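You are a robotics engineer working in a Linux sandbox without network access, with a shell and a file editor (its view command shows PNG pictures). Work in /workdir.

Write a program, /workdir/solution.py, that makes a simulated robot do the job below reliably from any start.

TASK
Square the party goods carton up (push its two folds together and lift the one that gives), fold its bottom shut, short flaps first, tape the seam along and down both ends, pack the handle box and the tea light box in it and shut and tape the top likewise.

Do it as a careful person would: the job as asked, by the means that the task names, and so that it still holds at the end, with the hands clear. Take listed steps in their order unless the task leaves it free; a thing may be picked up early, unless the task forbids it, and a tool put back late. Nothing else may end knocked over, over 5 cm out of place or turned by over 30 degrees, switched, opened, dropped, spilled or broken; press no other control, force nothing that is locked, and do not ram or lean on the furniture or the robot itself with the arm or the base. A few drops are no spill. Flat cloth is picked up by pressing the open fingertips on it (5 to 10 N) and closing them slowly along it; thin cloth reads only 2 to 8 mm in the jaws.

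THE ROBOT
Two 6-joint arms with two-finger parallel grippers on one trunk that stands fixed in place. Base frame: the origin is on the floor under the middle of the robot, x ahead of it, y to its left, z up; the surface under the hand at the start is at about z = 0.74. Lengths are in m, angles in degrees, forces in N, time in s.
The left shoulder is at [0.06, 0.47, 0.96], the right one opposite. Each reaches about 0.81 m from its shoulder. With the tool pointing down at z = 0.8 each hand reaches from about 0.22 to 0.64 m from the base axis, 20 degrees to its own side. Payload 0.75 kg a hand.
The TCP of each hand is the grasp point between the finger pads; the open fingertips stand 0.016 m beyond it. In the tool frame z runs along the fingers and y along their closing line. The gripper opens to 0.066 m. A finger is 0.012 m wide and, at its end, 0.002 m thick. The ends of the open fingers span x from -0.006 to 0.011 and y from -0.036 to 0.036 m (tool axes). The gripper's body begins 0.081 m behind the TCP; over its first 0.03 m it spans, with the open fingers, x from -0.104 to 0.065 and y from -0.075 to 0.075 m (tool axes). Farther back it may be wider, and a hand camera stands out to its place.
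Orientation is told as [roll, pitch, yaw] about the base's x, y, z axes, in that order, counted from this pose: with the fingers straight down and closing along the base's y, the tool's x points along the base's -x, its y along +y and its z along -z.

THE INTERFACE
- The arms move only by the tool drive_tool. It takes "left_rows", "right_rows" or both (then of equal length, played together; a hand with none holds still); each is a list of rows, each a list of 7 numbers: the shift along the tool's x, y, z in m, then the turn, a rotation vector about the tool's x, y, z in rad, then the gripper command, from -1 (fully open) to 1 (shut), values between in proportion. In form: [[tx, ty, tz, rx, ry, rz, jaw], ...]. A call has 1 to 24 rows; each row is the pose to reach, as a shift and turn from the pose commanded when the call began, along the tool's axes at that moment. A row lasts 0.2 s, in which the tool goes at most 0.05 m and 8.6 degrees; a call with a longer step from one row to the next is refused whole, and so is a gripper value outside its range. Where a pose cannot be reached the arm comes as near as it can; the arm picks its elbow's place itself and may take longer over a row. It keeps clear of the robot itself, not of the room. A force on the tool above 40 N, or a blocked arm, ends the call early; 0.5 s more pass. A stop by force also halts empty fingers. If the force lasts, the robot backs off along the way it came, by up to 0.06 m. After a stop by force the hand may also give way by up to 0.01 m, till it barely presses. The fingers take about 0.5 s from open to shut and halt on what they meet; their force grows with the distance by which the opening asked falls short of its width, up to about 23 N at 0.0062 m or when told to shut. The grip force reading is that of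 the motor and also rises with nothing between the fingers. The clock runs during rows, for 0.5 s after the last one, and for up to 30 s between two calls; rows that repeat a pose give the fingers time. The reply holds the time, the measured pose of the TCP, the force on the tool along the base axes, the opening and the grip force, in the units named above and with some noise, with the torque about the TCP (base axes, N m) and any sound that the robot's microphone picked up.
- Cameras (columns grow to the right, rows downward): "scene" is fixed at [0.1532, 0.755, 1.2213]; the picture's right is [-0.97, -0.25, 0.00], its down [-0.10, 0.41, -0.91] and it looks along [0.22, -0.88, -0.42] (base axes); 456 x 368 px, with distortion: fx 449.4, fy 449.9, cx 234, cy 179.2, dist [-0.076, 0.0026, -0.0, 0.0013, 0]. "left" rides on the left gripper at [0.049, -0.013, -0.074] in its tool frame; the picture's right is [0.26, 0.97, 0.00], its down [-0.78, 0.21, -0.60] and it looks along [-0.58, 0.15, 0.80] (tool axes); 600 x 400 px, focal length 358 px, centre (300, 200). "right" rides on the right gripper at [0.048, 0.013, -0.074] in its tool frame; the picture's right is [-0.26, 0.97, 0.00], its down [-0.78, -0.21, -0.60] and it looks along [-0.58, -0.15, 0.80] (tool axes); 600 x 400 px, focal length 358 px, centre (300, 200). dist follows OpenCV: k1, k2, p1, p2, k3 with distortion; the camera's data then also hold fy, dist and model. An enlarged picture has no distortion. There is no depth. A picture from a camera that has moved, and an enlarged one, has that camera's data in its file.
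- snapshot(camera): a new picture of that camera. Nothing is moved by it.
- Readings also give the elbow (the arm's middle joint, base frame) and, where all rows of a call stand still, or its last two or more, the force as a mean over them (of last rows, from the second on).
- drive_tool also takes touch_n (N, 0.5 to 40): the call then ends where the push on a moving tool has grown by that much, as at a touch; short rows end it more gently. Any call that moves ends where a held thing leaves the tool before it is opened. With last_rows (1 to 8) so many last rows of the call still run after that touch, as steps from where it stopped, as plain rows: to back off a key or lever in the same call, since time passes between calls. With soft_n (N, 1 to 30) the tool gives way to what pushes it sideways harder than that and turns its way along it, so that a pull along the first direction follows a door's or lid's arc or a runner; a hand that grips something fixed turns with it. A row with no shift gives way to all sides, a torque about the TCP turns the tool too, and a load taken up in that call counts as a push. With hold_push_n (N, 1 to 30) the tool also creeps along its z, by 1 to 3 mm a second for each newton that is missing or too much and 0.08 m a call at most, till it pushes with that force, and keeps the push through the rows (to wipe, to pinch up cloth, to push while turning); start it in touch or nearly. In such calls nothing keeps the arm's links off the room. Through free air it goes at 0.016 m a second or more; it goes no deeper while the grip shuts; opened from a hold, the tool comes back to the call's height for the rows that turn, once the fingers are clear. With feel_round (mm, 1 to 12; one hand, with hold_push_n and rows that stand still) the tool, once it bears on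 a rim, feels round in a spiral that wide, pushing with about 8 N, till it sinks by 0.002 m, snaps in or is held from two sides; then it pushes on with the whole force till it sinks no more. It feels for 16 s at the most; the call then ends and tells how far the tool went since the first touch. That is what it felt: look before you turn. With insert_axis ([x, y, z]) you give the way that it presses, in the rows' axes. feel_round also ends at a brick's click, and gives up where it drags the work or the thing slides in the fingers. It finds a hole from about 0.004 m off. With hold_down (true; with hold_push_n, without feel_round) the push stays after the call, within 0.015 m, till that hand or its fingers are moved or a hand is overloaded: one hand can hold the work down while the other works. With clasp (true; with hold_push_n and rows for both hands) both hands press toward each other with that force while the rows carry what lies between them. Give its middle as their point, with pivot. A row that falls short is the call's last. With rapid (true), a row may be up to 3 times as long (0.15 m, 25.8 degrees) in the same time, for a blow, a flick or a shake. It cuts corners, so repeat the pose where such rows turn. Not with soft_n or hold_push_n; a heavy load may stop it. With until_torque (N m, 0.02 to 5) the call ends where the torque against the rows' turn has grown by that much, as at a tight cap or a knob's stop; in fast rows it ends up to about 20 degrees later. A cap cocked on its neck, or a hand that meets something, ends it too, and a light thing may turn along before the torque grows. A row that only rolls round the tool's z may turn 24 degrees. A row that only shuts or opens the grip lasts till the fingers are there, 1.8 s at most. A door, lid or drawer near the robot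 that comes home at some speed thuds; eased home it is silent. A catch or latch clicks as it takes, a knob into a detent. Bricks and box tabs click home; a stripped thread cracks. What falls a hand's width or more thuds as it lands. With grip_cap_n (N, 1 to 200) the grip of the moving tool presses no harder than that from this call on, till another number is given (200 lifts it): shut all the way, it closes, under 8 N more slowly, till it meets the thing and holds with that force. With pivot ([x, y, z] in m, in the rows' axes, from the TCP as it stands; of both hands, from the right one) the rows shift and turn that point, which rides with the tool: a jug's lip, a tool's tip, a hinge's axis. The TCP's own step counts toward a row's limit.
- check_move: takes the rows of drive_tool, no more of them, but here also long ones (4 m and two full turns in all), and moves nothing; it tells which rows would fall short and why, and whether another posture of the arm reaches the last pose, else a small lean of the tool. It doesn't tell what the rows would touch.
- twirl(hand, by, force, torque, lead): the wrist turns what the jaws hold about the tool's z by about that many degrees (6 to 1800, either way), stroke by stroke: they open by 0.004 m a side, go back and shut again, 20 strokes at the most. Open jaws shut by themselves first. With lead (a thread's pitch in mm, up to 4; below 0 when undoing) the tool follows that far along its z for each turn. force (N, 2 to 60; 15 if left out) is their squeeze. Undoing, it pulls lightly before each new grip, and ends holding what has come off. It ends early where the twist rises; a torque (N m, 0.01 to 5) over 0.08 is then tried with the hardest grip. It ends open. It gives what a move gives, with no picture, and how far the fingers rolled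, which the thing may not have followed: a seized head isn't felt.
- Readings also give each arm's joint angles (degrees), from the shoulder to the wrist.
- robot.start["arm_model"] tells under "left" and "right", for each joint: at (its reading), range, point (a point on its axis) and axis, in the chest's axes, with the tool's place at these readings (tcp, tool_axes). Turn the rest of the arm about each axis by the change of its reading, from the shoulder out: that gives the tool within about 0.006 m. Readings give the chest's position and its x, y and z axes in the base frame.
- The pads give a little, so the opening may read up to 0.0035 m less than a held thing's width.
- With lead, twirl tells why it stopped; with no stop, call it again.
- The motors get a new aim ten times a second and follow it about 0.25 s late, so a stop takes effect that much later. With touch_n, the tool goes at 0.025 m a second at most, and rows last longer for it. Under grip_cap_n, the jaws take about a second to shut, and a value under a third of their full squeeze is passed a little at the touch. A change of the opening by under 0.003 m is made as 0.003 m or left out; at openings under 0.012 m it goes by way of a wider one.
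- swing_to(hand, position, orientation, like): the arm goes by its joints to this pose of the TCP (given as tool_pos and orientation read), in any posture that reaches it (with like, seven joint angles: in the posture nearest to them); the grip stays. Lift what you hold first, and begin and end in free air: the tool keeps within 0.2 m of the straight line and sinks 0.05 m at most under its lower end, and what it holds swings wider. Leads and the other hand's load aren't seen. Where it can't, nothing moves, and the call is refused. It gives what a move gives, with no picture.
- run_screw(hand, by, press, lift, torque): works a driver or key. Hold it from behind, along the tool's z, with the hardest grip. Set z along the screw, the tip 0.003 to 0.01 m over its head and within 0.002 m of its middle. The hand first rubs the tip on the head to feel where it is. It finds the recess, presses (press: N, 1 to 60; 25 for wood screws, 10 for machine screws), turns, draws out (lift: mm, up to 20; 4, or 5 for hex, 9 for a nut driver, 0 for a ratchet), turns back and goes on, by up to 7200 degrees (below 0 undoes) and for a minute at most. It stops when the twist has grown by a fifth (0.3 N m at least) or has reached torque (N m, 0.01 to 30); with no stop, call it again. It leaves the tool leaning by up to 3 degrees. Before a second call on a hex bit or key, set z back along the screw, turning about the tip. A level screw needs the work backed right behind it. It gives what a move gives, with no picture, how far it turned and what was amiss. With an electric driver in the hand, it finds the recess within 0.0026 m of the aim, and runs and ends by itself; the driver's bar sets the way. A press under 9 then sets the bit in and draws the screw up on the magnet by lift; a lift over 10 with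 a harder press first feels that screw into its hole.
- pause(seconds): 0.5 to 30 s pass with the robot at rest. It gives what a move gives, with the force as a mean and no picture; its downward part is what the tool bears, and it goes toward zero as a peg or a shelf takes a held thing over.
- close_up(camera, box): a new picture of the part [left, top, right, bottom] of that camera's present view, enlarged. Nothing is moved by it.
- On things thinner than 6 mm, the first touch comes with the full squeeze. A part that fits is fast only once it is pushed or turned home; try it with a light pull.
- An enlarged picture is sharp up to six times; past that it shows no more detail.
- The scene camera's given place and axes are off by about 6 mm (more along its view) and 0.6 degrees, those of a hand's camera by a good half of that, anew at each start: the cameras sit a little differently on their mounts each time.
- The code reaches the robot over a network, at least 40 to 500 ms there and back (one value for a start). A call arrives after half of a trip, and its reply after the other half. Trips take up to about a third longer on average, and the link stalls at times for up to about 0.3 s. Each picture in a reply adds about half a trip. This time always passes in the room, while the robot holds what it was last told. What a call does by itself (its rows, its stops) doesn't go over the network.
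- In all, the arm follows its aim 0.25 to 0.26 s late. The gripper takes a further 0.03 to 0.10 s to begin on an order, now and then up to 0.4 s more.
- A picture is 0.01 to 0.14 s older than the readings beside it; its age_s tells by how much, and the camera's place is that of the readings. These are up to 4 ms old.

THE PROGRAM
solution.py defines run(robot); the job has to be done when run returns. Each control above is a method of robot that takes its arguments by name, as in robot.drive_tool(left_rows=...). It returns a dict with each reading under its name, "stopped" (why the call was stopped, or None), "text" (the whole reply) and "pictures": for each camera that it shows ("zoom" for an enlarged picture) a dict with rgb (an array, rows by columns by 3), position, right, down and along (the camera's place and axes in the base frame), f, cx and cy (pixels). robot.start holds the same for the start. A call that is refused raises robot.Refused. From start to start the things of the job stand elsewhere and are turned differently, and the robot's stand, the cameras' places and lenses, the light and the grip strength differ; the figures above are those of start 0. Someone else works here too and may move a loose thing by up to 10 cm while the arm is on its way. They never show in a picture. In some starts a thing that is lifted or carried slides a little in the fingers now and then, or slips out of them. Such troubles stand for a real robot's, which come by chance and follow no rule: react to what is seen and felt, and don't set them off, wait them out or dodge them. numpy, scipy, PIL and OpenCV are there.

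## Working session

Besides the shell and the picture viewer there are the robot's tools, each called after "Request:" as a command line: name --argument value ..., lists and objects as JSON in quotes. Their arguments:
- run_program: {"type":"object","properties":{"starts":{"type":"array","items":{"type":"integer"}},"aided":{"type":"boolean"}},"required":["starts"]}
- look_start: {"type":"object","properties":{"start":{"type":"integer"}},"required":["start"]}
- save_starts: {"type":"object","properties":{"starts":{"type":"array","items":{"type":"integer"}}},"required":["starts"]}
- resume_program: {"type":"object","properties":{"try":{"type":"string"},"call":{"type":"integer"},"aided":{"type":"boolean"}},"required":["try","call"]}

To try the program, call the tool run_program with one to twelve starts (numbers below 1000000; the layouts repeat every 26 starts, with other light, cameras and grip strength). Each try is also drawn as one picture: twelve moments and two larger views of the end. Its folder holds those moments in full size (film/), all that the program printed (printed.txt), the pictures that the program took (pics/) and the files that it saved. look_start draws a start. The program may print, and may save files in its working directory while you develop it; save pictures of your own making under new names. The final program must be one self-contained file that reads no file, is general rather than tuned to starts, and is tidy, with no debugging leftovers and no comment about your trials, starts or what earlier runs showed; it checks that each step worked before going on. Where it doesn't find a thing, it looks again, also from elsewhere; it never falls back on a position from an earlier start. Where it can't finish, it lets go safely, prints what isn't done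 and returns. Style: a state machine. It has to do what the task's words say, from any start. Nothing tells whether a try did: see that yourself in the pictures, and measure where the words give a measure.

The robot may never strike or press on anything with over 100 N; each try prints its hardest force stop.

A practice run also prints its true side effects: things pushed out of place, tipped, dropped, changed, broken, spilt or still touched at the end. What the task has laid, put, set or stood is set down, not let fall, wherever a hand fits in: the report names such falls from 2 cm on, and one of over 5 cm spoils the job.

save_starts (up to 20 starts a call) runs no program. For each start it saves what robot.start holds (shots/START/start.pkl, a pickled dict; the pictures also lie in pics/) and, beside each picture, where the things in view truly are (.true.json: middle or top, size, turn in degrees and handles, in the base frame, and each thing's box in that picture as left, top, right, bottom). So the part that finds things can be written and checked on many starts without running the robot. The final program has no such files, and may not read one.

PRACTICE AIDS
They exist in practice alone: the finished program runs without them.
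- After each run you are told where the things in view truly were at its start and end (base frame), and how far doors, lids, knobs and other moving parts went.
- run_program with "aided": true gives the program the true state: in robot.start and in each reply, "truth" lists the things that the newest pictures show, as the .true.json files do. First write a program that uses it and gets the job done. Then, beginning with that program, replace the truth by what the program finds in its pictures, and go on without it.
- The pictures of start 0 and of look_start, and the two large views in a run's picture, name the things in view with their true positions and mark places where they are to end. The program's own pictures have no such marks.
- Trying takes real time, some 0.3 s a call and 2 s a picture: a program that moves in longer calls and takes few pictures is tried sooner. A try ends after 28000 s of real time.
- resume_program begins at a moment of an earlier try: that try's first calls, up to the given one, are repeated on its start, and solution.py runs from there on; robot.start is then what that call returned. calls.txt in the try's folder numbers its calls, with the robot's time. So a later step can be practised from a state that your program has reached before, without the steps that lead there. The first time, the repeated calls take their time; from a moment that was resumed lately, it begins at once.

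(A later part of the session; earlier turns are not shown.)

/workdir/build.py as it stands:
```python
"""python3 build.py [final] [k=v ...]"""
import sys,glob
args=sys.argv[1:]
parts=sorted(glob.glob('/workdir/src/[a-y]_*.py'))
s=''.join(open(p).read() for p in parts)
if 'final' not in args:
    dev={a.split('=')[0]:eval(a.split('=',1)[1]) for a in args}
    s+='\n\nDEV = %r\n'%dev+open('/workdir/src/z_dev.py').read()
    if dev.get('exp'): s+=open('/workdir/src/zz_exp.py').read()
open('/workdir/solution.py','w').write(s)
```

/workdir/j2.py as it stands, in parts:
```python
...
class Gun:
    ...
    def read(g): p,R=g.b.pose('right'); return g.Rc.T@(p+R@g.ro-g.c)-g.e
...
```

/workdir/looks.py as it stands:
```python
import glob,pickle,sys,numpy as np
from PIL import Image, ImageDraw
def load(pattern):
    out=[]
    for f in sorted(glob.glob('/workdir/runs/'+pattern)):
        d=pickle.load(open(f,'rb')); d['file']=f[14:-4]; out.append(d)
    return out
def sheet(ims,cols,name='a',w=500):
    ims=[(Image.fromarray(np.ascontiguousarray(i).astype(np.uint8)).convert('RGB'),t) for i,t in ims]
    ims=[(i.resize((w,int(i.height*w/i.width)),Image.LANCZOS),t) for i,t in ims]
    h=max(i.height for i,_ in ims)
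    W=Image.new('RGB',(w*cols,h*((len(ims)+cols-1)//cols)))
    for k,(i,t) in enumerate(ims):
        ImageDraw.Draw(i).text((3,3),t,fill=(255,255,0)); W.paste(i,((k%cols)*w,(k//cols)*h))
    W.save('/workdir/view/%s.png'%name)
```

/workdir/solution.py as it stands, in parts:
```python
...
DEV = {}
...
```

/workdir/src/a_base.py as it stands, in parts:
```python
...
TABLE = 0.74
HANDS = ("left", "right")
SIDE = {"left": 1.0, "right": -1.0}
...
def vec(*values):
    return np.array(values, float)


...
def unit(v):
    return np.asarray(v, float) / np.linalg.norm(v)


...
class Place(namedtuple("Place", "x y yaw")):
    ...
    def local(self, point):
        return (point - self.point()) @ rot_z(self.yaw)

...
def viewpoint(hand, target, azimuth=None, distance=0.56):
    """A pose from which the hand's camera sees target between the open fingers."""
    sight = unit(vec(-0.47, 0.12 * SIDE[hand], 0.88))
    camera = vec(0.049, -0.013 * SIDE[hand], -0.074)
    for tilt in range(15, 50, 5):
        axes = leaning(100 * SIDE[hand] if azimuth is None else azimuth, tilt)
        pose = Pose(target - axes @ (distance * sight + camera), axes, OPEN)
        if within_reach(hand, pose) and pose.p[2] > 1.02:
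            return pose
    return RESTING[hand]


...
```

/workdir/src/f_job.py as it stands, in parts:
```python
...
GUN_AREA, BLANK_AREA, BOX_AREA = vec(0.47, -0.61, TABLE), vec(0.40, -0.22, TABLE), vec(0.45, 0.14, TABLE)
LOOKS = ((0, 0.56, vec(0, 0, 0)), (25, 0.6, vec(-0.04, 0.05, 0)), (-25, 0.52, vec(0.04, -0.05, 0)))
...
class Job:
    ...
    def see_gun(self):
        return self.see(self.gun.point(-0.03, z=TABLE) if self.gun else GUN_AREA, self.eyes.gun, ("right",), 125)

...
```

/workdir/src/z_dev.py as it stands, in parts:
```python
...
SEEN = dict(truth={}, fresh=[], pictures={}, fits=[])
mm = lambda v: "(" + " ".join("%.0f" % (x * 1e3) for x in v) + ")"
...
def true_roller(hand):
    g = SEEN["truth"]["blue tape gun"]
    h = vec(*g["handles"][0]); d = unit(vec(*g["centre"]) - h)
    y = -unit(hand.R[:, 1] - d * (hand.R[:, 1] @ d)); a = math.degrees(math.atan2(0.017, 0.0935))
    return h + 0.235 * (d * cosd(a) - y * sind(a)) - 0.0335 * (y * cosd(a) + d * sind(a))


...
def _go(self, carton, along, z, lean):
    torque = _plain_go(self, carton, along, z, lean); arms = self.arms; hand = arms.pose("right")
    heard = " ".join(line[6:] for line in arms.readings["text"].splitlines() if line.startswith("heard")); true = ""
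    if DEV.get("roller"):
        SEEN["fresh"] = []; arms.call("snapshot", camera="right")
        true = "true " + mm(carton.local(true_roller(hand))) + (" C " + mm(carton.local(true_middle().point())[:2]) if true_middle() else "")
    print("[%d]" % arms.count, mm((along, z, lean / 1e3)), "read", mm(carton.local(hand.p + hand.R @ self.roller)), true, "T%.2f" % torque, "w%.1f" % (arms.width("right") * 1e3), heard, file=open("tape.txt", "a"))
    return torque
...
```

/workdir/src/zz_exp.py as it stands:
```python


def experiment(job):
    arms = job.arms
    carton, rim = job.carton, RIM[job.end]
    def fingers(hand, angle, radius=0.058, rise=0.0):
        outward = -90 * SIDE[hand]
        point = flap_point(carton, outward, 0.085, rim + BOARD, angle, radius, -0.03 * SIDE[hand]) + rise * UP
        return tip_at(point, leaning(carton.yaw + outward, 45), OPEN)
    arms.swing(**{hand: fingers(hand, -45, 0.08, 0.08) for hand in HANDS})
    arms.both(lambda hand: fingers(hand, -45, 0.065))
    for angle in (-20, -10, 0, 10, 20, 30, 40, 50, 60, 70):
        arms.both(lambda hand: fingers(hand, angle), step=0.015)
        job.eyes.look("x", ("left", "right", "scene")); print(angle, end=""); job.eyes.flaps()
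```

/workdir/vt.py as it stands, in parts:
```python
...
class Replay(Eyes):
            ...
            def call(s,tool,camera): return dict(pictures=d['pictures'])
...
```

View /workdir/view/a.png

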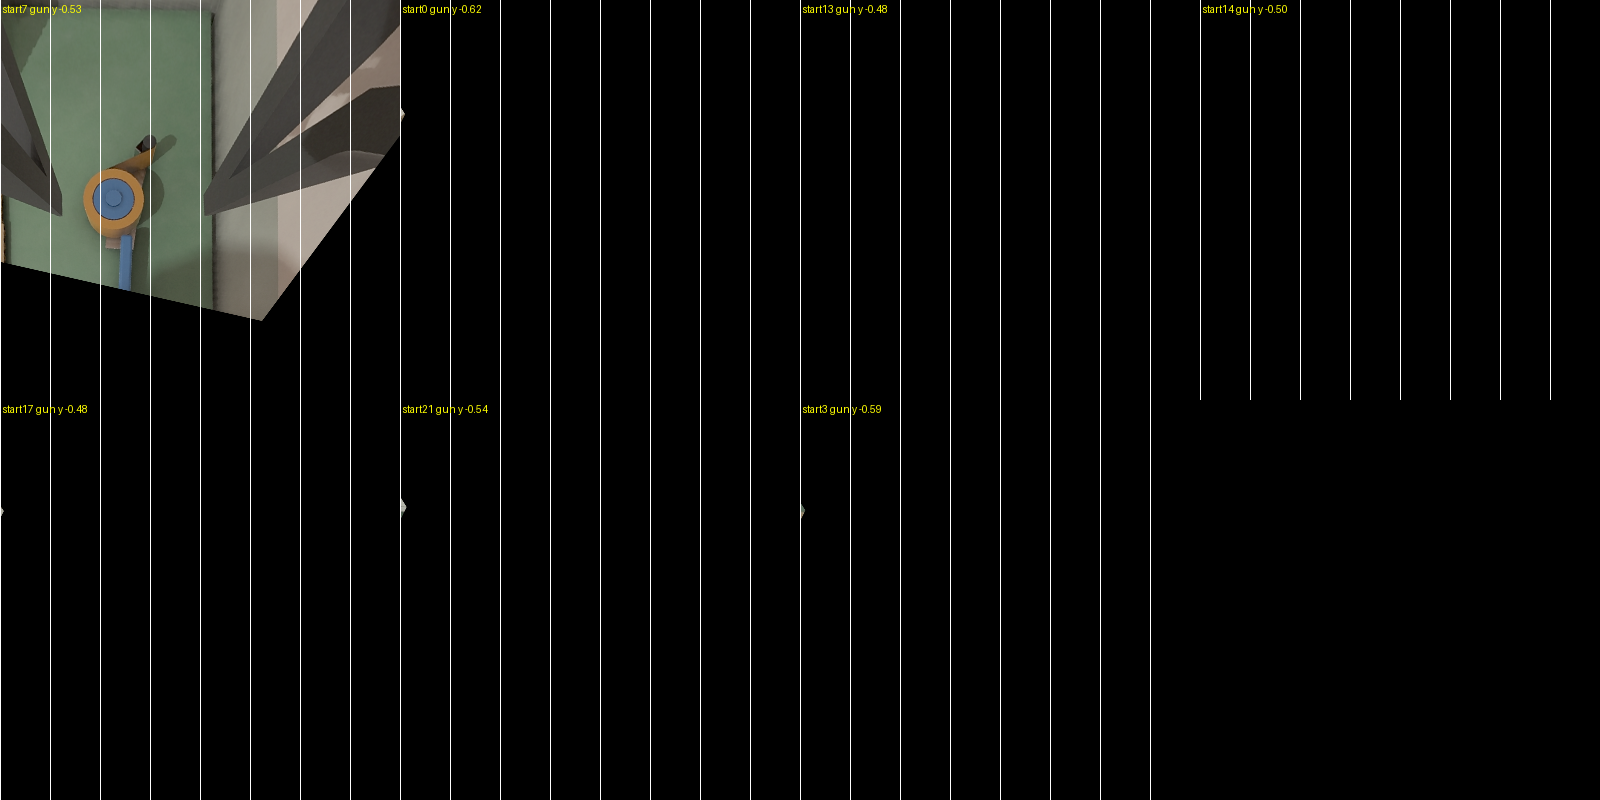

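```bash
cd /workdir && sed -i 's/self.eyes.gun, ("right",), 125)/self.eyes.gun, ("right",), -125)/' src/f_job.py && sed -i 's/if within_reach(hand, pose) and pose.p\[2\] > 1.02:/if within_reach(hand, pose) and pose.p[2] > 1.02 and abs(pose.p[1]) < 0.6:/' src/a_base.py && python3 build.py && cat > t.py <<'E'
exec(open('/workdir/solution.py').read())
for name,t,hands,az in (('gun',GUN_AREA,['right'],-125),('gun',vec(0.35,-0.49,TABLE),['right'],-125),('gun',vec(0.62,-0.73,TABLE),['right'],-125),('box',BOX_AREA,HANDS,100),('blank',BLANK_AREA,HANDS,100),('work',vec(0.39,-0.045,0.88),HANDS,100),('box1',vec(0.36,0.25,TABLE),['left'],100),('box1',vec(0.6,0.3,TABLE),['left'],100)):
    print(name,[[viewpoint(h,t+s,(az+turn)*SIDE[h],d).p.round(2).tolist() for h in hands] for turn,d,s in LOOKS])
E
python3 t.py
```

```text
gun [[[0.33, -0.32, 1.09]], [[0.43, -0.21, 1.12]], [[0.29, -0.47, 1.06]]]
gun [[[0.21, -0.2, 1.09]], [[0.3, -0.3, 1.2]], [[0.17, -0.35, 1.06]]]
gun [[[0.48, -0.44, 1.09]], [[0.3, -0.3, 1.2]], [[0.44, -0.59, 1.06]]]
box [[[0.34, 0.44, 1.09], [0.34, -0.16, 1.09]], [[0.17, 0.44, 1.12], [0.17, -0.06, 1.12]], [[0.52, 0.38, 1.06], [0.52, -0.2, 1.06]]]
blank [[[0.29, 0.08, 1.09], [0.29, -0.52, 1.09]], [[0.12, 0.08, 1.12], [0.12, -0.42, 1.12]], [[0.3, 0.3, 1.2], [0.47, -0.56, 1.06]]]
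work [[[0.28, 0.25, 1.23], [0.28, -0.34, 1.23]], [[0.11, 0.25, 1.26], [0.11, -0.24, 1.26]], [[0.47, 0.24, 1.14], [0.46, -0.41, 1.17]]]
box1 [[[0.25, 0.55, 1.09]], [[0.08, 0.55, 1.12]], [[0.43, 0.49, 1.06]]]
box1 [[[0.49, 0.6, 1.09]], [[0.32, 0.6, 1.12]], [[0.3, 0.3, 1.2]]]
```

Request:
run_program --starts '[13,14]' --aided true

```text
start 13: the program ran to its end; ended at 160 s after 108 calls; force stops 0; side effects: none; picture: runs/089_start13/film.png
truly, at the start (base frame, m): party goods carton middle [0.43, -0.03, 0.742], turned -90.0 degrees; handle box middle [0.366, 0.178, 0.759], turned 103.0 degrees; party goods carton inside top [0.375, -0.03, 0.828], turned -90.0 degrees; tea light box middle [0.586, 0.275, 0.758], turned 90.0 degrees; party goods carton back bottom flap middle [0.326, -0.2, 0.752], turned to 0.0 degrees (shut 90.0, open 0.0); party goods carton front bottom flap middle [0.326, -0.03, 0.742], turned to 0.0 degrees (shut 90.0, open 0.0); party goods carton left bottom flap middle [0.33, 0.005, 0.749], turned to 0.0 degrees (shut 90.0, open 0.0); party goods carton left wall middle [0.43, 0.005, 0.749], turned to 2.0 degrees (shut 90.0, open 0.0); party goods carton back wall middle [0.43, -0.2, 0.752], turned to 178.0 degrees (shut 90.0, open 0.0); party goods carton left top flap middle [0.53, 0.005, 0.749], turned to 0.0 degrees (shut 90.0, open 0.0); party goods carton back top flap middle [0.534, -0.2, 0.752], turned to 0.0 degrees (shut 90.0, open 0.0); party goods carton front top flap middle [0.534, -0.03, 0.742], turned to 0.0 degrees (shut 90.0, open 0.0)
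truly, at the end (base frame, m): handle box middle [0.363, 0.316, 0.759], turned 174.0 degrees; party goods carton inside top [0.375, -0.03, 0.828], turned -90.0 degrees; tea light box middle [0.586, 0.275, 0.758], turned 90.0 degrees; party goods carton back bottom flap middle [0.326, -0.2, 0.752], turned to 0.0 degrees (shut 90.0, open 0.0); party goods carton left bottom flap middle [0.33, 0.005, 0.749], turned to 0.0 degrees (shut 90.0, open 0.0); party goods carton back wall middle [0.43, -0.2, 0.752], turned to 178.0 degrees (shut 90.0, open 0.0); party goods carton left wall middle [0.43, 0.005, 0.749], turned to 2.0 degrees (shut 90.0, open 0.0); party goods carton front bottom flap middle [0.326, -0.03, 0.742], turned to 0.0 degrees (shut 90.0, open 0.0); cord end middle [0.337, 0.673, 0.746], turned 180.0 degrees; cord end middle [0.291, 0.673, 0.746], turned 0.0 degrees; party goods carton left top flap middle [0.53, 0.005, 0.749], turned to 0.0 degrees (shut 90.0, open 0.0); party goods carton back top flap middle [0.534, -0.2, 0.752], turned to 0.0 degrees (shut 90.0, open 0.0); party goods carton front top flap middle [0.534, -0.03, 0.742], turned to 0.0 degrees (shut 90.0, open 0.0)
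truly, parts that move: party goods carton back bottom flap turns from 90 (shut) to 0 (open) degrees: 0 at the start, 0 to 0 on the way, 0 at the end; party goods carton front bottom flap turns from 90 (shut) to 0 (open) degrees: 0 at the start, 0 to 0 on the way, 0 at the end; party goods carton left bottom flap turns from 90 (shut) to 0 (open) degrees: 0 at the start, 0 to 0 on the way, 0 at the end; party goods carton left wall turns from 90 (shut) to 0 (open) degrees: 2 at the start, 2 to 2 on the way, 2 at the end; party goods carton back wall turns from 90 (shut) to 0 (open) degrees: 178 at the start, 178 to 178 on the way, 178 at the end; party goods carton left top flap turns from 90 (shut) to 0 (open) degrees: 0 at the start, 0 to 0 on the way, 0 at the end; party goods carton back top flap turns from 90 (shut) to 0 (open) degrees: 0 at the start, 0 to 0 on the way, 0 at the end; party goods carton front top flap turns from 90 (shut) to 0 (open) degrees: 0 at the start, 0 to 0 on the way, 0 at the end
== [0] survey t=0
   [3] gun (487 -482 8.8)err(-2 3 -1.2) sup 0.81
== [3] make_room t=3
   [7] boxes h(367 170 -77.3)err(1 -8 -0.3) t(589 270 -89.3)err(3 -5 0.7) sup 0.98 0.91
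park handle box Place(x=np.float64(0.36671882244180976), y=np.float64(0.16955028511100764), yaw=np.float64(-77.32094995727118)) Grasp(flip=0, pitch=10, roll=0, offset=0) Place(x=0.365, y=np.float64(0.32552699365956617), yaw=0)
   [11] box_below h(363 176 -73.0)err(-3 -2 4.0) sup 0.93
   [14] box_below h(368 179 -72.2)err(2 1 4.8) sup 0.96
== [23] make_room t=36
   [27] boxes h(370 308 -5.7)err(4 -7 0.3) t(589 270 -89.4)err(3 -5 0.6) sup 0.96 0.91
park handle box Place(x=np.float64(0.3698453225432236), y=np.float64(0.3083028978924538), yaw=np.float64(-5.747599420069295)) Grasp(flip=0, pitch=10, roll=0, offset=0) Place(x=0.365, y=np.float64(0.32552699365956617), yaw=0)
   [31] box_below h(362 317 -0.1)err(-4 2 5.9) sup 0.93
   [34] box_below h(366 321 0.2)err(0 6 6.2) sup 0.96
== [45] make_room t=68
   [49] boxes h(370 308 -5.8)err(3 -7 -0.8) t(589 270 -89.3)err(3 -5 0.7) sup 0.95 0.91
park handle box Place(x=np.float64(0.370132046810247), y=np.float64(0.3076617193228732), yaw=np.float64(-5.815809219570596)) Grasp(flip=0, pitch=10, roll=0, offset=0) Place(x=0.365, y=np.float64(0.32552699365956617), yaw=0)
   [53] box_below h(362 317 -0.0)err(-5 2 5.0) sup 0.94
   [56] box_below h(368 321 0.6)err(1 6 5.6) sup 0.96
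== [66] make_room t=99
   [70] boxes h(368 308 -6.7)err(3 -7 -0.7) t(590 270 -89.4)err(4 -5 0.6) sup 0.95 0.90
park handle box Place(x=np.float64(0.36823590690504215), y=np.float64(0.30761473889391283), yaw=np.float64(-6.739446420327363)) Grasp(flip=0, pitch=10, roll=0, offset=0) Place(x=0.365, y=np.float64(0.32552699365956617), yaw=0)
   [74] box_below h(361 319 -1.0)err(-4 4 5.0) sup 0.95
   [77] box_below h(367 321 -0.2)err(2 6 5.8) sup 0.96
== [87] make_room t=129
   [91] boxes h(368 307 -7.0)err(3 -8 -0.0) t(590 270 -89.5)err(4 -5 0.5) sup 0.95 0.91
park handle box Place(x=np.float64(0.3677983986213361), y=np.float64(0.3072564439205742), yaw=np.float64(-7.040995246709424)) Grasp(flip=0, pitch=10, roll=0, offset=0) Place(x=0.365, y=np.float64(0.32552699365956617), yaw=0)
   [95] box_below h(361 319 -1.4)err(-4 4 5.6) sup 0.95
   [98] box_below h(367 320 -0.6)err(2 5 6.4) sup 0.96

start 14: the program ran to its end; ended at 533 s after 260 calls; force stops 1, the hardest at 40 N; side effects: tape gun is still touched; picture: runs/089_start14/film.png
truly, at the start (base frame, m): party goods carton middle [0.442, -0.072, 0.742], turned -72.0 degrees; handle box middle [0.407, 0.299, 0.759], turned 96.0 degrees; party goods carton inside top [0.39, -0.089, 0.828], turned -72.0 degrees; tea light box middle [0.561, 0.269, 0.758], turned 33.0 degrees; party goods carton left bottom flap middle [0.336, -0.07, 0.749], turned to 0.0 degrees (shut 90.0, open 0.0); party goods carton front bottom flap middle [0.343, -0.104, 0.742], turned to 0.0 degrees (shut 90.0, open 0.0); party goods carton left wall middle [0.431, -0.039, 0.749], turned to 2.0 degrees (shut 90.0, open 0.0); party goods carton back bottom flap middle [0.396, -0.266, 0.752], turned to 0.0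 degrees (shut 90.0, open 0.0); party goods carton back wall middle [0.495, -0.234, 0.752], turned to 178.0 degrees (shut 90.0, open 0.0); party goods carton left top flap middle [0.526, -0.008, 0.749], turned to 0.0 degrees (shut 90.0, open 0.0); party goods carton front top flap middle [0.541, -0.04, 0.742], turned to 0.0 degrees (shut 90.0, open 0.0); party goods carton back top flap middle [0.594, -0.201, 0.752], turned to -0.0 degrees (shut 90.0, open 0.0)
truly, at the end (base frame, m): handle box middle [0.365, 0.317, 0.759], turned -176.0 degrees; party goods carton inside top [0.361, -0.134, 0.941], turned -14.0 degrees; blue tape gun middle [0.732, -0.455, 0.873], turned 23.0 degrees; party goods carton back wall middle [0.388, -0.051, 0.886], turned to 92.3 degrees (shut 90.0, open 0.0); party goods carton back bottom flap middle [0.378, -0.093, 0.947], turned to 90.3 degrees (shut 90.0, open 0.0); party goods carton left bottom flap middle [0.287, -0.117, 0.941], turned to 93.2 degrees (shut 90.0, open 0.0); party goods carton right bottom flap middle [0.441, -0.152, 0.941], turned to 92.8 degrees (shut 90.0, open 0.0); party goods carton back top flap middle [0.388, -0.051, 0.783], turned to -0.8 degrees (shut 90.0, open 0.0); party goods carton left wall middle [0.246, -0.105, 0.886], turned to 87.7 degrees (shut 90.0, open 0.0); party goods carton front bottom flap middle [0.35, -0.176, 0.947], turned to 90.0 degrees (shut 90.0, open 0.0); party goods carton left top flap middle [0.246, -0.105, 0.787], turned to 0.1 degrees (shut 90.0, open 0.0); carton leaflet middle [0.752, -0.024, 0.873], turned -93.0 degrees
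truly, parts that move: party goods carton left bottom flap turns from 90 (shut) to 0 (open) degrees: 0 at the start, -0.1 to 165.1 on the way, 93.2 at the end; party goods carton front bottom flap turns from 90 (shut) to 0 (open) degrees: 0 at the start, -1.9 to 90.4 on the way, 90 at the end; party goods carton left wall turns from 90 (shut) to 0 (open) degrees: 2 at the start, 2 to 134.2 on the way, 87.7 at the end; party goods carton back bottom flap turns from 90 (shut) to 0 (open) degrees: 0 at the start, -3.1 to 90.4 on the way, 90.3 at the end; party goods carton back wall turns from 90 (shut) to 0 (open) degrees: 178 at the start, 45.8 to 178 on the way, 92.3 at the end; party goods carton left top flap turns from 90 (shut) to 0 (open) degrees: 0 at the start, -0.8 to 1.8 on the way, 0.1 at the end; party goods carton front top flap turns from 90 (shut) to 0 (open) degrees: 0 at the start, -3.1 to 12.7 on the way, 3.3 at the end; party goods carton back top flap turns from 90 (shut) to 0 (open) degrees: -0 at the start, -2.7 to 9.6 on the way, -0.8 at the end
oat64(32.61067586665548)) Grasp(flip=0, pitch=10, roll=0, offset=0) Place(x=0.55, y=np.float64(0.31456292274824205), yaw=0)
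   [33] box_below t(563 266 29.9)err(2 -3 -3.1) sup 0.93
   [36] box_below t(565 266 30.1)err(4 -3 -2.9) sup 0.91
   [42] box_below t(562 265 30.0)err(1 -4 -3.0) sup 0.96
== [54] make_room t=92
   [58] boxes h(365 310 3.8)err(0 -7 -0.2) t(547 328 4.5)err(-1 13 1.5) sup 0.76 0.93
== [58] place_blank t=96
   [62] lying (440 -73 108.3)err(-2 -1 0.3) open 2 lw=2 sup 0.93
== [68] place_blank t=119
   [72] lying (380 5 92.2)err(-10 -1 0.2) open 2  sup 0.89
== [72] square_up t=122
span 0.0148
gave 0.017458534477949483
== [93] stand_up t=172
   [97] lying (382 -36 92.6)err(-7 -0 1.6) open 73 lw=72 sup 0.82
span 0.005
span 0.0057
== [106] fold_short_flaps t=203
   [111] standing (374 -38 87.8) skew 2 short [3. 2.] long [ 6. -0.] | lw=92 sup 0.87 0.72 0.66
== [119] fold_short_flaps t=234
   [124] standing (365 -36 89.0) skew -4 short [35. 35.] long [1. 0.] | lbf=30 lw=86 rbf=32 sup 0.76 0.81 0.69
== [134] fold_short_flaps t=270
   [138] standing (373 -32 89.4) skew -3 short [83. 90.] long [-2. -1.] | lbf=104 lw=88 rbf=104 sup 0.75 0.78 0.82
== [138] turn_for_taping t=275
   [142] standing (372 -34 89.5) skew -2 short [ 83. 102.] long [-1. -1.] | lbf=104 lw=88 rbf=104 sup 0.81
flap 0.0025
== [149] turn_for_taping t=298
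   [153] standing (383 -136 165.7)err(9 -0 0.7) skew -3 short [93. 89.] long [ 2. -1.] | lbf=94 lw=88 rbf=93 sup 0.83
flap 0.0024
== [164] turn_for_taping t=324
   [168] standing (364 -133 166.1)err(7 0 1.1) skew -3 short [ 90. 115.] long [ 3. -1.] | lbf=94 lw=88 rbf=93 sup 0.80
== [168] fold_long_flaps t=327
   [183] standing (366 -131 165.9)err(2 1 -0.1) skew -2 short [87. 87.] long [91. 94.] | bbf=90 fbf=90 ftf=3 lbf=93 lw=88 rbf=93 sup 0.94 0.89
== [183] take_gun t=363
   [186] gun (621 -495 23.4) sup 0.73
   [191] gun_below (622 -500 23.6)err(7 10 0.6) sup 0.96
== [197] tape t=398
   [205] roller (363 -138 165.8) at (-150 38 989) hand (128 32 172) sup 0.90 0.78
   [208] roller (363 -139 165.6) at (-160 -0 956) hand (131 34 173) sup 0.88 0.83
== [255] return_gun t=512
TROUBLE stopped in row 8 (right hand): the force on the tool passed its limit at 40 N (the readings are from after the stop) [('return_gun', 1448), ('put_back', 1184), ('move', 286)]
left [0.4038 0.1265 1.0229] [33.5, 17.3, 0.0, 79.2, 30.0, 75.0, 102.1] [-2.6, 1.8, -1.4]
right [ 0.6783 -0.501   0.9193] [-7.4, 47.1, 0.0, 46.0, 15.0, 70.3, 146.6] [-9.5, 1.3, -5.7]
```

```bash
cd /workdir && cat runs/089_start14/tape.txt; tail -8 runs/089_start14/trace.txt; grep -n "take:" runs/089_start14/trace.txt; ls runs/089_start14/film
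```

```text
[209] (-166 929 11) read (-158 7 931)  T-0.05 w21.7 
[210] (-156 901 3) read (-148 7 904)  T0.07 w21.7 
[211] (-98 901 -5) read (-122 18 900)  T1.14 w22.1 
[212] (-100 921 -2) read (-120 19 910)  T0.85 w22.1 
[213] (-100 944 5) read (-118 17 940)  T0.41 w22.1 
[214] (-94 944 5) read (-117 18 941)  T0.78 w22.1 
[215] (-96 961 12) read (-102 8 962)  T0.08 w22.1 
[216] (-80 951 16) read (-87 4 960)  T0.11 w22.0  rip
[217] (-60 942 18) read (-73 4 957)  T0.43 w22.0  rip
[218] (-60 937 18) read (-73 2 957)  T0.70 w22.0 
[219] (-35 933 19) read (-53 2 955)  T0.75 w22.0  rip
[224] (-10 927 24) read (-27 1 949)  T0.78 w22.2  rip
[225] (15 922 30) read (0 -1 944)  T0.78 w22.2  rip
[226] (40 916 35) read (28 -0 940)  T0.64 w22.2  rip
[227] (65 908 41) read (52 -1 936)  T0.94 w22.3  rip
[228] (90 904 46) read (75 3 931)  T1.00 w22.6  rip
[229] (115 901 52) read (98 4 929)  T1.20 w22.8 
[230] (140 901 57) read (141 5 903)  T-0.38 w21.8  snap
[231] (140 893 57) read (142 4 897)  T-0.32 w21.8 
[232] (140 885 57) read (142 5 889)  T-0.34 w21.8 
[233] (140 877 57) read (142 6 881)  T-0.38 w21.8 
[234] (140 876 57) read (142 6 881)  T-0.37 w21.8 
[235] (148 876 57) read (145 6 879)  T-0.48 w21.8 
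[236] (143 946 57) read (146 6 942)  T-0.50 w21.8 
[237] (98 946 57) read (97 4 953)  T0.11 w21.8 
[238] (90 946 57) read (91 5 953)  T0.07 w21.8 
[239] (82 946 57) read (83 6 953)  T0.12 w21.8 
[240] (74 946 57) read (74 5 953)  T0.07 w21.8 
[241] (66 946 57) read (67 5 952)  T0.06 w21.8 
[242] (63 924 57) read (60 1 946)  T0.71 w21.7 
[243] (63 924 57) read (60 1 946)  T0.74 w21.7 
[244] (63 924 57) read (60 1 946)  T0.72 w21.7 
[245] (63 924 57) read (60 2 946)  T0.69 w21.7 
[246] (63 924 57) read (60 1 946)  T0.67 w21.7 
[247] (63 901 57) read (57 -1 931)  T1.19 w22.4 
[248] (63 901 57) read (57 -1 931)  T1.25 w22.4 
[249] (63 901 57) read (57 -1 931)  T1.22 w22.4 
[250] (63 901 57) read (56 -1 931)  T1.20 w22.4 
[251] (63 901 57) read (56 -1 931)  T1.20 w22.4 
[252] (148 904 57) read (149 6 907)  T-0.36 w21.6 
[253] (190 1019 46) read (196 3 1013)  T-0.39 w21.6 
[253] tape_near_end:1277 r (31 -47 1155) d(-6 3 -17) F(-1 1 -8) w22   
[254] tape_near_end:1278 r (195 -89 1212) d(-5 3 -13) F(-0 2 -6) w22   
[255] lift_left:1014 l (403 116 1009) d(4 -1 -7) F(9 -7 -1) w66   
[256] carry_back:1281 r (333 -362 1191) d(-3 -5 -4) F(-4 0 -11) w22   
[257] carry_back:1282 r (331 -435 1154) d(-2 -1 1) F(0 -1 -2) w22   
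[258] carry_back:1282 r (313 -500 1123) d(-2 0 -2) F(-0 1 -3) w22   
[259] put_back:1183 r (683 -487 1004) d(-2 1 -9) F(-15 2 -8) w22   
[260] put_back:1184 r (686 -497 906) d(98 47 -27) F(-10 1 -6) w22 stopped in row 8 (right hand): the force on the tool passed its limit at 40 N (the readings are from after the stop); the commanded pose is now the measured one  
140:[187] take:1159 r (525 -562 910) d(-1 3 -3) F(2 -0 3) w66   
141:[188] take:1161 r (526 -562 840) d(0 4 -3) F(1 -1 3) w66   
142:[189] take:1162 r (524 -563 840) d(-1 6 -6) F(-4 1 -1) w66   
143:[190] take:1162 r (524 -565 842) d(-3 5 -6) F(-8 1 -1) w66   
144:[192] take:1166 r (530 -570 753) d(1 6 -0) F(2 -1 3) w66   
145:[193] take:1167 r (529 -570 753) d(0 5 -1) F(2 -0 4) w22   
146:[194] take:1169 r (606 -539 941) d(-4 1 -10) F(-12 2 -6) w22   
147:[195] take:1169 r (614 -537 945) d(-5 -0 -11) F(-11 2 -6) w22   
148:[196] take:1171 r (614 -536 945) d(-4 1 -11) F(-7 1 -4) w22   
149:[197] take:1172 r (587 -530 991) d(0 1 -23) F(11 -2 -5) w22   
00_0s.png
01_31s.png
02_63s.png
03_98s.png
04_133s.png
05_187s.png
06_223s.png
07_280s.png
08_364s.png
09_420s.png
10_469s.png
11_533s.png
```

View /workdir/runs/089_start14/film.png

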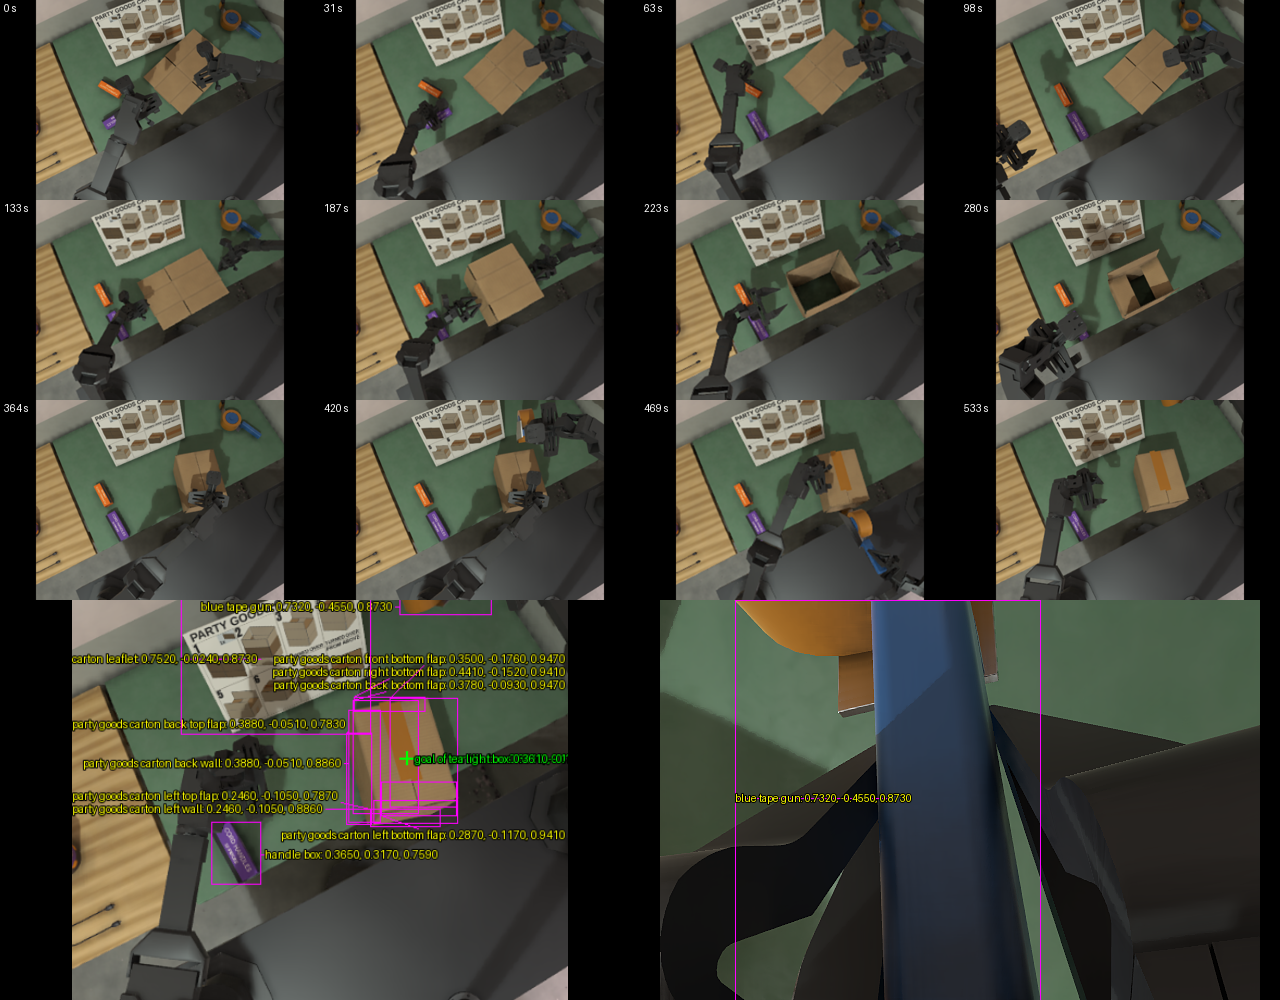

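```bash
cd /workdir && cat > t.py <<'E'
from looks import *
a=[np.array(Image.open('runs/089_start14/film/'+f).convert('RGB')) for f in ('10_469s.png','11_533s.png')]
print(a[0].shape)
h,w=a[0].shape[:2]
sheet([(x[int(h*0.15):int(h*0.85),int(w*0.45):int(w*0.95)],'') for x in a],2,w=600)
E
python3 t.py; ls runs/067_start7/; head -60 runs/067_start7/tape.txt 2>/dev/null || grep -n "true" runs/067_start7/printed.txt | head -50
```

```text
(400, 640, 3)
at_072_turn_for_taping.pkl
at_085_turn_for_taping.pkl
at_096_turn_for_taping.pkl
at_100_fold_long_flaps.pkl
at_109_take_gun.pkl
at_122_tape.pkl
at_191_return_gun.pkl
at_199_turn_over.pkl
at_214_turn_back.pkl
at_226_turn_back.pkl
at_230_pack.pkl
at_265_pack.pkl
at_303_fold_short_flaps.pkl
at_314_turn_for_taping.pkl
at_326_turn_for_taping.pkl
at_330_fold_long_flaps.pkl
at_339_take_gun.pkl
at_353_tape.pkl
at_425_return_gun.pkl
at_433_finish.pkl
calls.txt
film
film.png
look_077_standing.pkl
look_089_standing.pkl
look_100_standing.pkl
look_116_gun_below.pkl
look_131_roller.pkl
look_135_roller.pkl
look_204_standing.pkl
look_218_standing.pkl
look_230_standing.pkl
look_234_standing.pkl
look_238_box_below.pkl
look_241_box_below.pkl
look_244_box_below.pkl
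look_269_standing.pkl
look_276_box_below.pkl
look_279_box_below.pkl
look_307_standing.pkl
look_319_standing.pkl
look_330_standing.pkl
look_347_gun_below.pkl
look_362_roller.pkl
look_366_roller.pkl
look_438_standing.pkl
pics
printed.txt
solution.py
trace.txt
16:[137] (-166, 929, 11) true [-157    2  932] read [-158    3  930] T-0.06 w21.8  C [0 4]
17:[139] (-156, 901, 3) true [-147    2  907] read [-147    5  903] T0.03 w21.8  C [0 4]
18:[141] (-98, 901, -5) true [-135    6  905] read [-112   15  903] T0.89 w22.9  rip C [0 4]
19:[143] (-97, 921, -2) true [-137    7  912] read [-113   15  909] T0.59 w22.9  C [0 4]
20:[145] (-94, 944, 5) true [-137    7  942] read [-113   15  938] T0.45 w22.9  rip C [0 4]
21:[147] (-92, 961, 12) true [-105   -2  963] read [-94   2 960] T-0.10 w22.2  rip C [0 4]
22:[149] (-76, 951, 16) true [-97  -1 962] read [-83   2 960] T0.15 w22.0  rip C [0 4]
23:[151] (-60, 942, 18) true [-88   3 961] read [-70   2 957] T0.46 w22.4  C [0 4]
24:[153] (-35, 936, 19) true [-73   4 961] read [-46   2 952] T0.50 w23.1  rip C [0 4]
25:[159] (-10, 927, 24) true [-54   9 961] read [-24   1 948] T0.82 w23.1  rip C [-1  6]
26:[161] (15, 922, 30) true [-31  11 960] read [  1   0 944] T0.87 w23.1  rip C [-1  6]
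27:[163] (40, 917, 35) true [ -3  13 960] read [ 30   1 940] T0.66 w23.1  rip C [-1  6]
28:[165] (65, 910, 41) true [ 20  13 961] read [ 53   0 935] T0.81 w23.1  rip C [-1  6]
29:[167] (90, 904, 46) true [ 46  13 959] read [ 76   0 931] T1.03 w23.3  rip C [-1  6]
30:[169] (115, 902, 52) true [ 73  16 959] read [101   3 927] T1.13 w23.3  rip C [-1  6]
31:[171] (140, 900, 57) true [102  17 959] read [128   4 925] T0.98 w23.3  rip C [-1  6]
32:[173] (148, 901, 57) true [111  16 960] read [137   4 925] T0.93 w23.3  rip C [-1  6]
33:[175] (156, 901, 57) true [125  14 958] read [150   3 924] T0.71 w23.3  C [-1  6]
34:[177] (164, 901, 57) true [158  14 898] read [165   4 903] T-0.50 w23.1  C [-1  6]
35:[179] (159, 946, 57) true [158  13 932] read [163   4 941] T-0.46 w23.1  C [-1  6]
36:[181] (114, 946, 57) true [132  13 928] read [136   2 937] T-1.10 w23.3  rip C [-4  7]
37:[183] (112, 924, 57) true [131  10 913] read [136  -1 922] T-1.10 w23.3  C [-4  8]
38:[185] (111, 901, 57) true [131   9 891] read [136  -3 899] T-1.20 w23.3  rip C [-5  8]
39:[187] (164, 904, 57) true [160  14 900] read [166   3 908] T-0.50 w23.3  C [-6  8]
40:[189] (190, 1019, 46) true [ 198   16 1006] read [ 198    3 1017] T-0.41 w23.1  snap C [-6  8]
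71:[368] (-166, 851, 11) true [-159   -2  850] read [-161    0  849] T-0.04 w21.8  C [ 3 -2]
72:[370] (-156, 823, 3) true [-150   -4  824] read [-151   -1  822] T-0.01 w21.8  C [ 3 -2]
73:[372] (-98, 823, -5) true [-134    0  813] read [-108    7  812] T0.67 w22.9  rip C [ 3 -2]
74:[374] (-95, 843, -2) true [-134    6  829] read [-108   11  828] T0.72 w22.9  rip C [ 3 -2]
75:[376] (-93, 866, 5) true [-134    5  856] read [-107   12  852] T0.58 w22.9  C [ 3 -2]
76:[378] (-93, 884, 12) true [-112   -2  878] read [-92   1 874] T-0.13 w22.7  rip C [ 3 -2]
77:[380] (-77, 874, 16) true [-99   2 877] read [-80   1 873] T0.16 w22.4  C [ 3 -2]
78:[382] (-60, 864, 18) true [-94   1 878] read [-67   0 869] T0.40 w22.9  rip C [ 3 -2]
79:[384] (-60, 858, 18) true [-94   1 877] read [-67  -1 868] T0.45 w22.9  C [ 3 -2]
80:[386] (-35, 852, 19) true [-76   1 877] read [-49  -2 867] T1.03 w22.9  rip C [ 3 -2]
81:[393] (-10, 849, 24) true [-53   1 877] read [-24  -3 863] T1.16 w23.1  rip C [ 3 -2]
82:[395] (15, 848, 30) true [-27   3 878] read [  5  -4 860] T0.83 w23.1  rip C [ 3 -2]
83:[397] (40, 843, 35) true [  2   2 876] read [ 32  -5 856] T0.64 w23.1  rip C [ 3 -2]
84:[399] (65, 836, 41) true [ 24   3 876] read [ 54  -3 851] T1.15 w23.1  rip C [ 3 -2]
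85:[401] (90, 834, 46) true [ 48   5 877] read [ 78  -3 848] T1.18 w23.1  rip C [ 3 -2]
86:[403] (115, 833, 52) true [ 78   5 877] read [106  -1 845] T0.76 w23.1  rip C [ 3 -2]
87:[405] (140, 827, 57) true [106   2 876] read [130  -3 843] T1.26 w23.1  rip C [ 3 -2]
88:[407] (148, 831, 57) true [115   5 876] read [140  -2 843] T0.78 w23.1  C [ 3 -2]
89:[409] (156, 831, 57) true [125   5 877] read [149  -3 843] T0.68 w22.9  C [ 3 -2]
90:[411] (164, 831, 57) true [158  10 825] read [162   1 832] T-0.50 w22.9  C [ 3 -2]
91:[413] (159, 868, 57) true [156  12 847] read [158   3 856] T-0.68 w22.9  C [ 3 -2]
92:[415] (114, 868, 57) true [131  11 847] read [133   0 856] T-1.17 w22.9  rip C [ 1 -1]
93:[417] (110, 846, 57) true [130   4 836] read [133  -5 844] T-1.07 w23.1  rip C [ 1 -1]
94:[419] (105, 823, 57) true [128   3 813] read [131  -8 821] T-1.22 w23.1  rip C [ 0 -2]
95:[421] (164, 826, 57) true [160  10 819] read [162   1 828] T-0.49 w22.9  C [ 0 -2]
```

View /workdir/view/a.png

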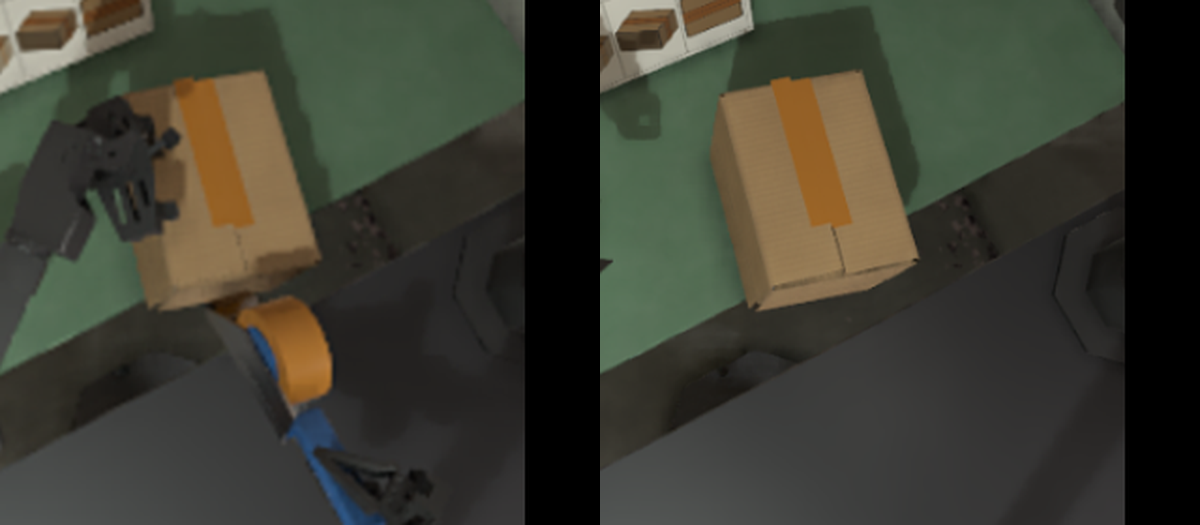

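```bash
cd /workdir && python3 - <<'E'
p='src/z_dev.py'; s=open(p).read()
s=s.replace('''        SEEN["fresh"] = []; arms.call("snapshot", camera="right")
        true = "true " + mm(carton.local(true_roller(hand)))''','''        SEEN["fresh"] = []; arms.call("snapshot", camera="right"); arms.call("snapshot", camera=DEV["roller"])
        g = SEEN["truth"]["blue tape gun"]; d = carton.local(vec(*g["handles"][0])) - carton.local(true_roller(hand))
        true = "true " + mm(carton.local(true_roller(hand))) + " lean %.0f side %.0f tilt %s" % (math.degrees(math.atan2(d[0], d[2])), math.degrees(math.asin(unit(d)[1])), g.get("tilt"))''')
open(p,'w').write(s)
E
python3 build.py "resume=('089_start14',197)" "roller='left'" states=1
```

```text
(no output)
```

Request:
resume_program --try "089_start14" --call 197 --aided true

```text
start 14: the program ran to its end; ended at 543 s after 126 calls; force stops 0; side effects: tape gun is still touched; picture: runs/090_start14/film.png
truly, at the start (base frame, m): party goods carton middle [0.442, -0.072, 0.742], turned -72.0 degrees; handle box middle [0.407, 0.299, 0.759], turned 96.0 degrees; party goods carton inside top [0.39, -0.089, 0.828], turned -72.0 degrees; tea light box middle [0.561, 0.269, 0.758], turned 33.0 degrees; party goods carton left bottom flap middle [0.336, -0.07, 0.749], turned to 0.0 degrees (shut 90.0, open 0.0); party goods carton front bottom flap middle [0.343, -0.104, 0.742], turned to 0.0 degrees (shut 90.0, open 0.0); party goods carton left wall middle [0.431, -0.039, 0.749], turned to 2.0 degrees (shut 90.0, open 0.0); party goods carton back bottom flap middle [0.396, -0.266, 0.752], turned to 0.0 degrees (shut 90.0, open 0.0); party goods carton back wall middle [0.495, -0.234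, 0.752], turned to 178.0 degrees (shut 90.0, open 0.0); party goods carton left top flap middle [0.526, -0.008, 0.749], turned to 0.0 degrees (shut 90.0, open 0.0); party goods carton front top flap middle [0.541, -0.04, 0.742], turned to 0.0 degrees (shut 90.0, open 0.0); party goods carton back top flap middle [0.594, -0.201, 0.752], turned to -0.0 degrees (shut 90.0, open 0.0)
truly, at the end (base frame, m): handle box middle [0.365, 0.317, 0.759], turned -176.0 degrees; party goods carton inside top [0.361, -0.133, 0.941], turned -14.0 degrees; tea light box middle [0.548, 0.315, 0.758], turned 3.0 degrees; blue tape gun middle [0.255, -0.117, 1.184], turned -12.0 degrees; party goods carton back wall middle [0.388, -0.05, 0.886], turned to 92.3 degrees (shut 90.0, open 0.0); party goods carton back bottom flap middle [0.378, -0.092, 0.947], turned to 90.3 degrees (shut 90.0, open 0.0); party goods carton left bottom flap middle [0.288, -0.116, 0.941], turned to 93.2 degrees (shut 90.0, open 0.0); party goods carton right bottom flap middle [0.441, -0.151, 0.941], turned to 92.8 degrees (shut 90.0, open 0.0); party goods carton back top flap middle [0.388, -0.05, 0.783], turned to 0.2 degrees (shut 90.0, open 0.0); party goods carton left wall middle [0.246, -0.104, 0.886], turned to 87.7 degrees (shut 90.0, open 0.0); party goods carton front bottom flap middle [0.351, -0.175, 0.947], turned to 89.9 degrees (shut 90.0, open 0.0); party goods carton left top flap middle [0.246, -0.104, 0.787], turned to 0.1 degrees (shut 90.0, open 0.0); carton leaflet middle [0.752, -0.024, 0.873], turned -93.0 degrees
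truly, parts that move: party goods carton left bottom flap turns from 90 (shut) to 0 (open) degrees: 0 at the start, -0.1 to 165.1 on the way, 93.2 at the end; party goods carton front bottom flap turns from 90 (shut) to 0 (open) degrees: 0 at the start, -1.9 to 90.4 on the way, 89.9 at the end; party goods carton left wall turns from 90 (shut) to 0 (open) degrees: 2 at the start, 2 to 134.2 on the way, 87.7 at the end; party goods carton back bottom flap turns from 90 (shut) to 0 (open) degrees: 0 at the start, -3.1 to 90.4 on the way, 90.3 at the end; party goods carton back wall turns from 90 (shut) to 0 (open) degrees: 178 at the start, 45.8 to 178 on the way, 92.3 at the end; party goods carton left top flap turns from 90 (shut) to 0 (open) degrees: 0 at the start, -0.8 to 1.8 on the way, 0.1 at the end; party goods carton front top flap turns from 90 (shut) to 0 (open) degrees: 0 at the start, -3.1 to 12.7 on the way, 3.3 at the end; party goods carton back top flap turns from 90 (shut) to 0 (open) degrees: -0 at the start, -2.8 to 9.6 on the way, 0.2 at the end
== [198] tape t=399
   [206] roller (363 -138 165.7) at (-149 40 989) hand (128 35 171) sup 0.90 0.81
   [209] roller (366 -140 165.6) at (-161 -6 958) hand (126 33 176) sup 0.87 0.82
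```

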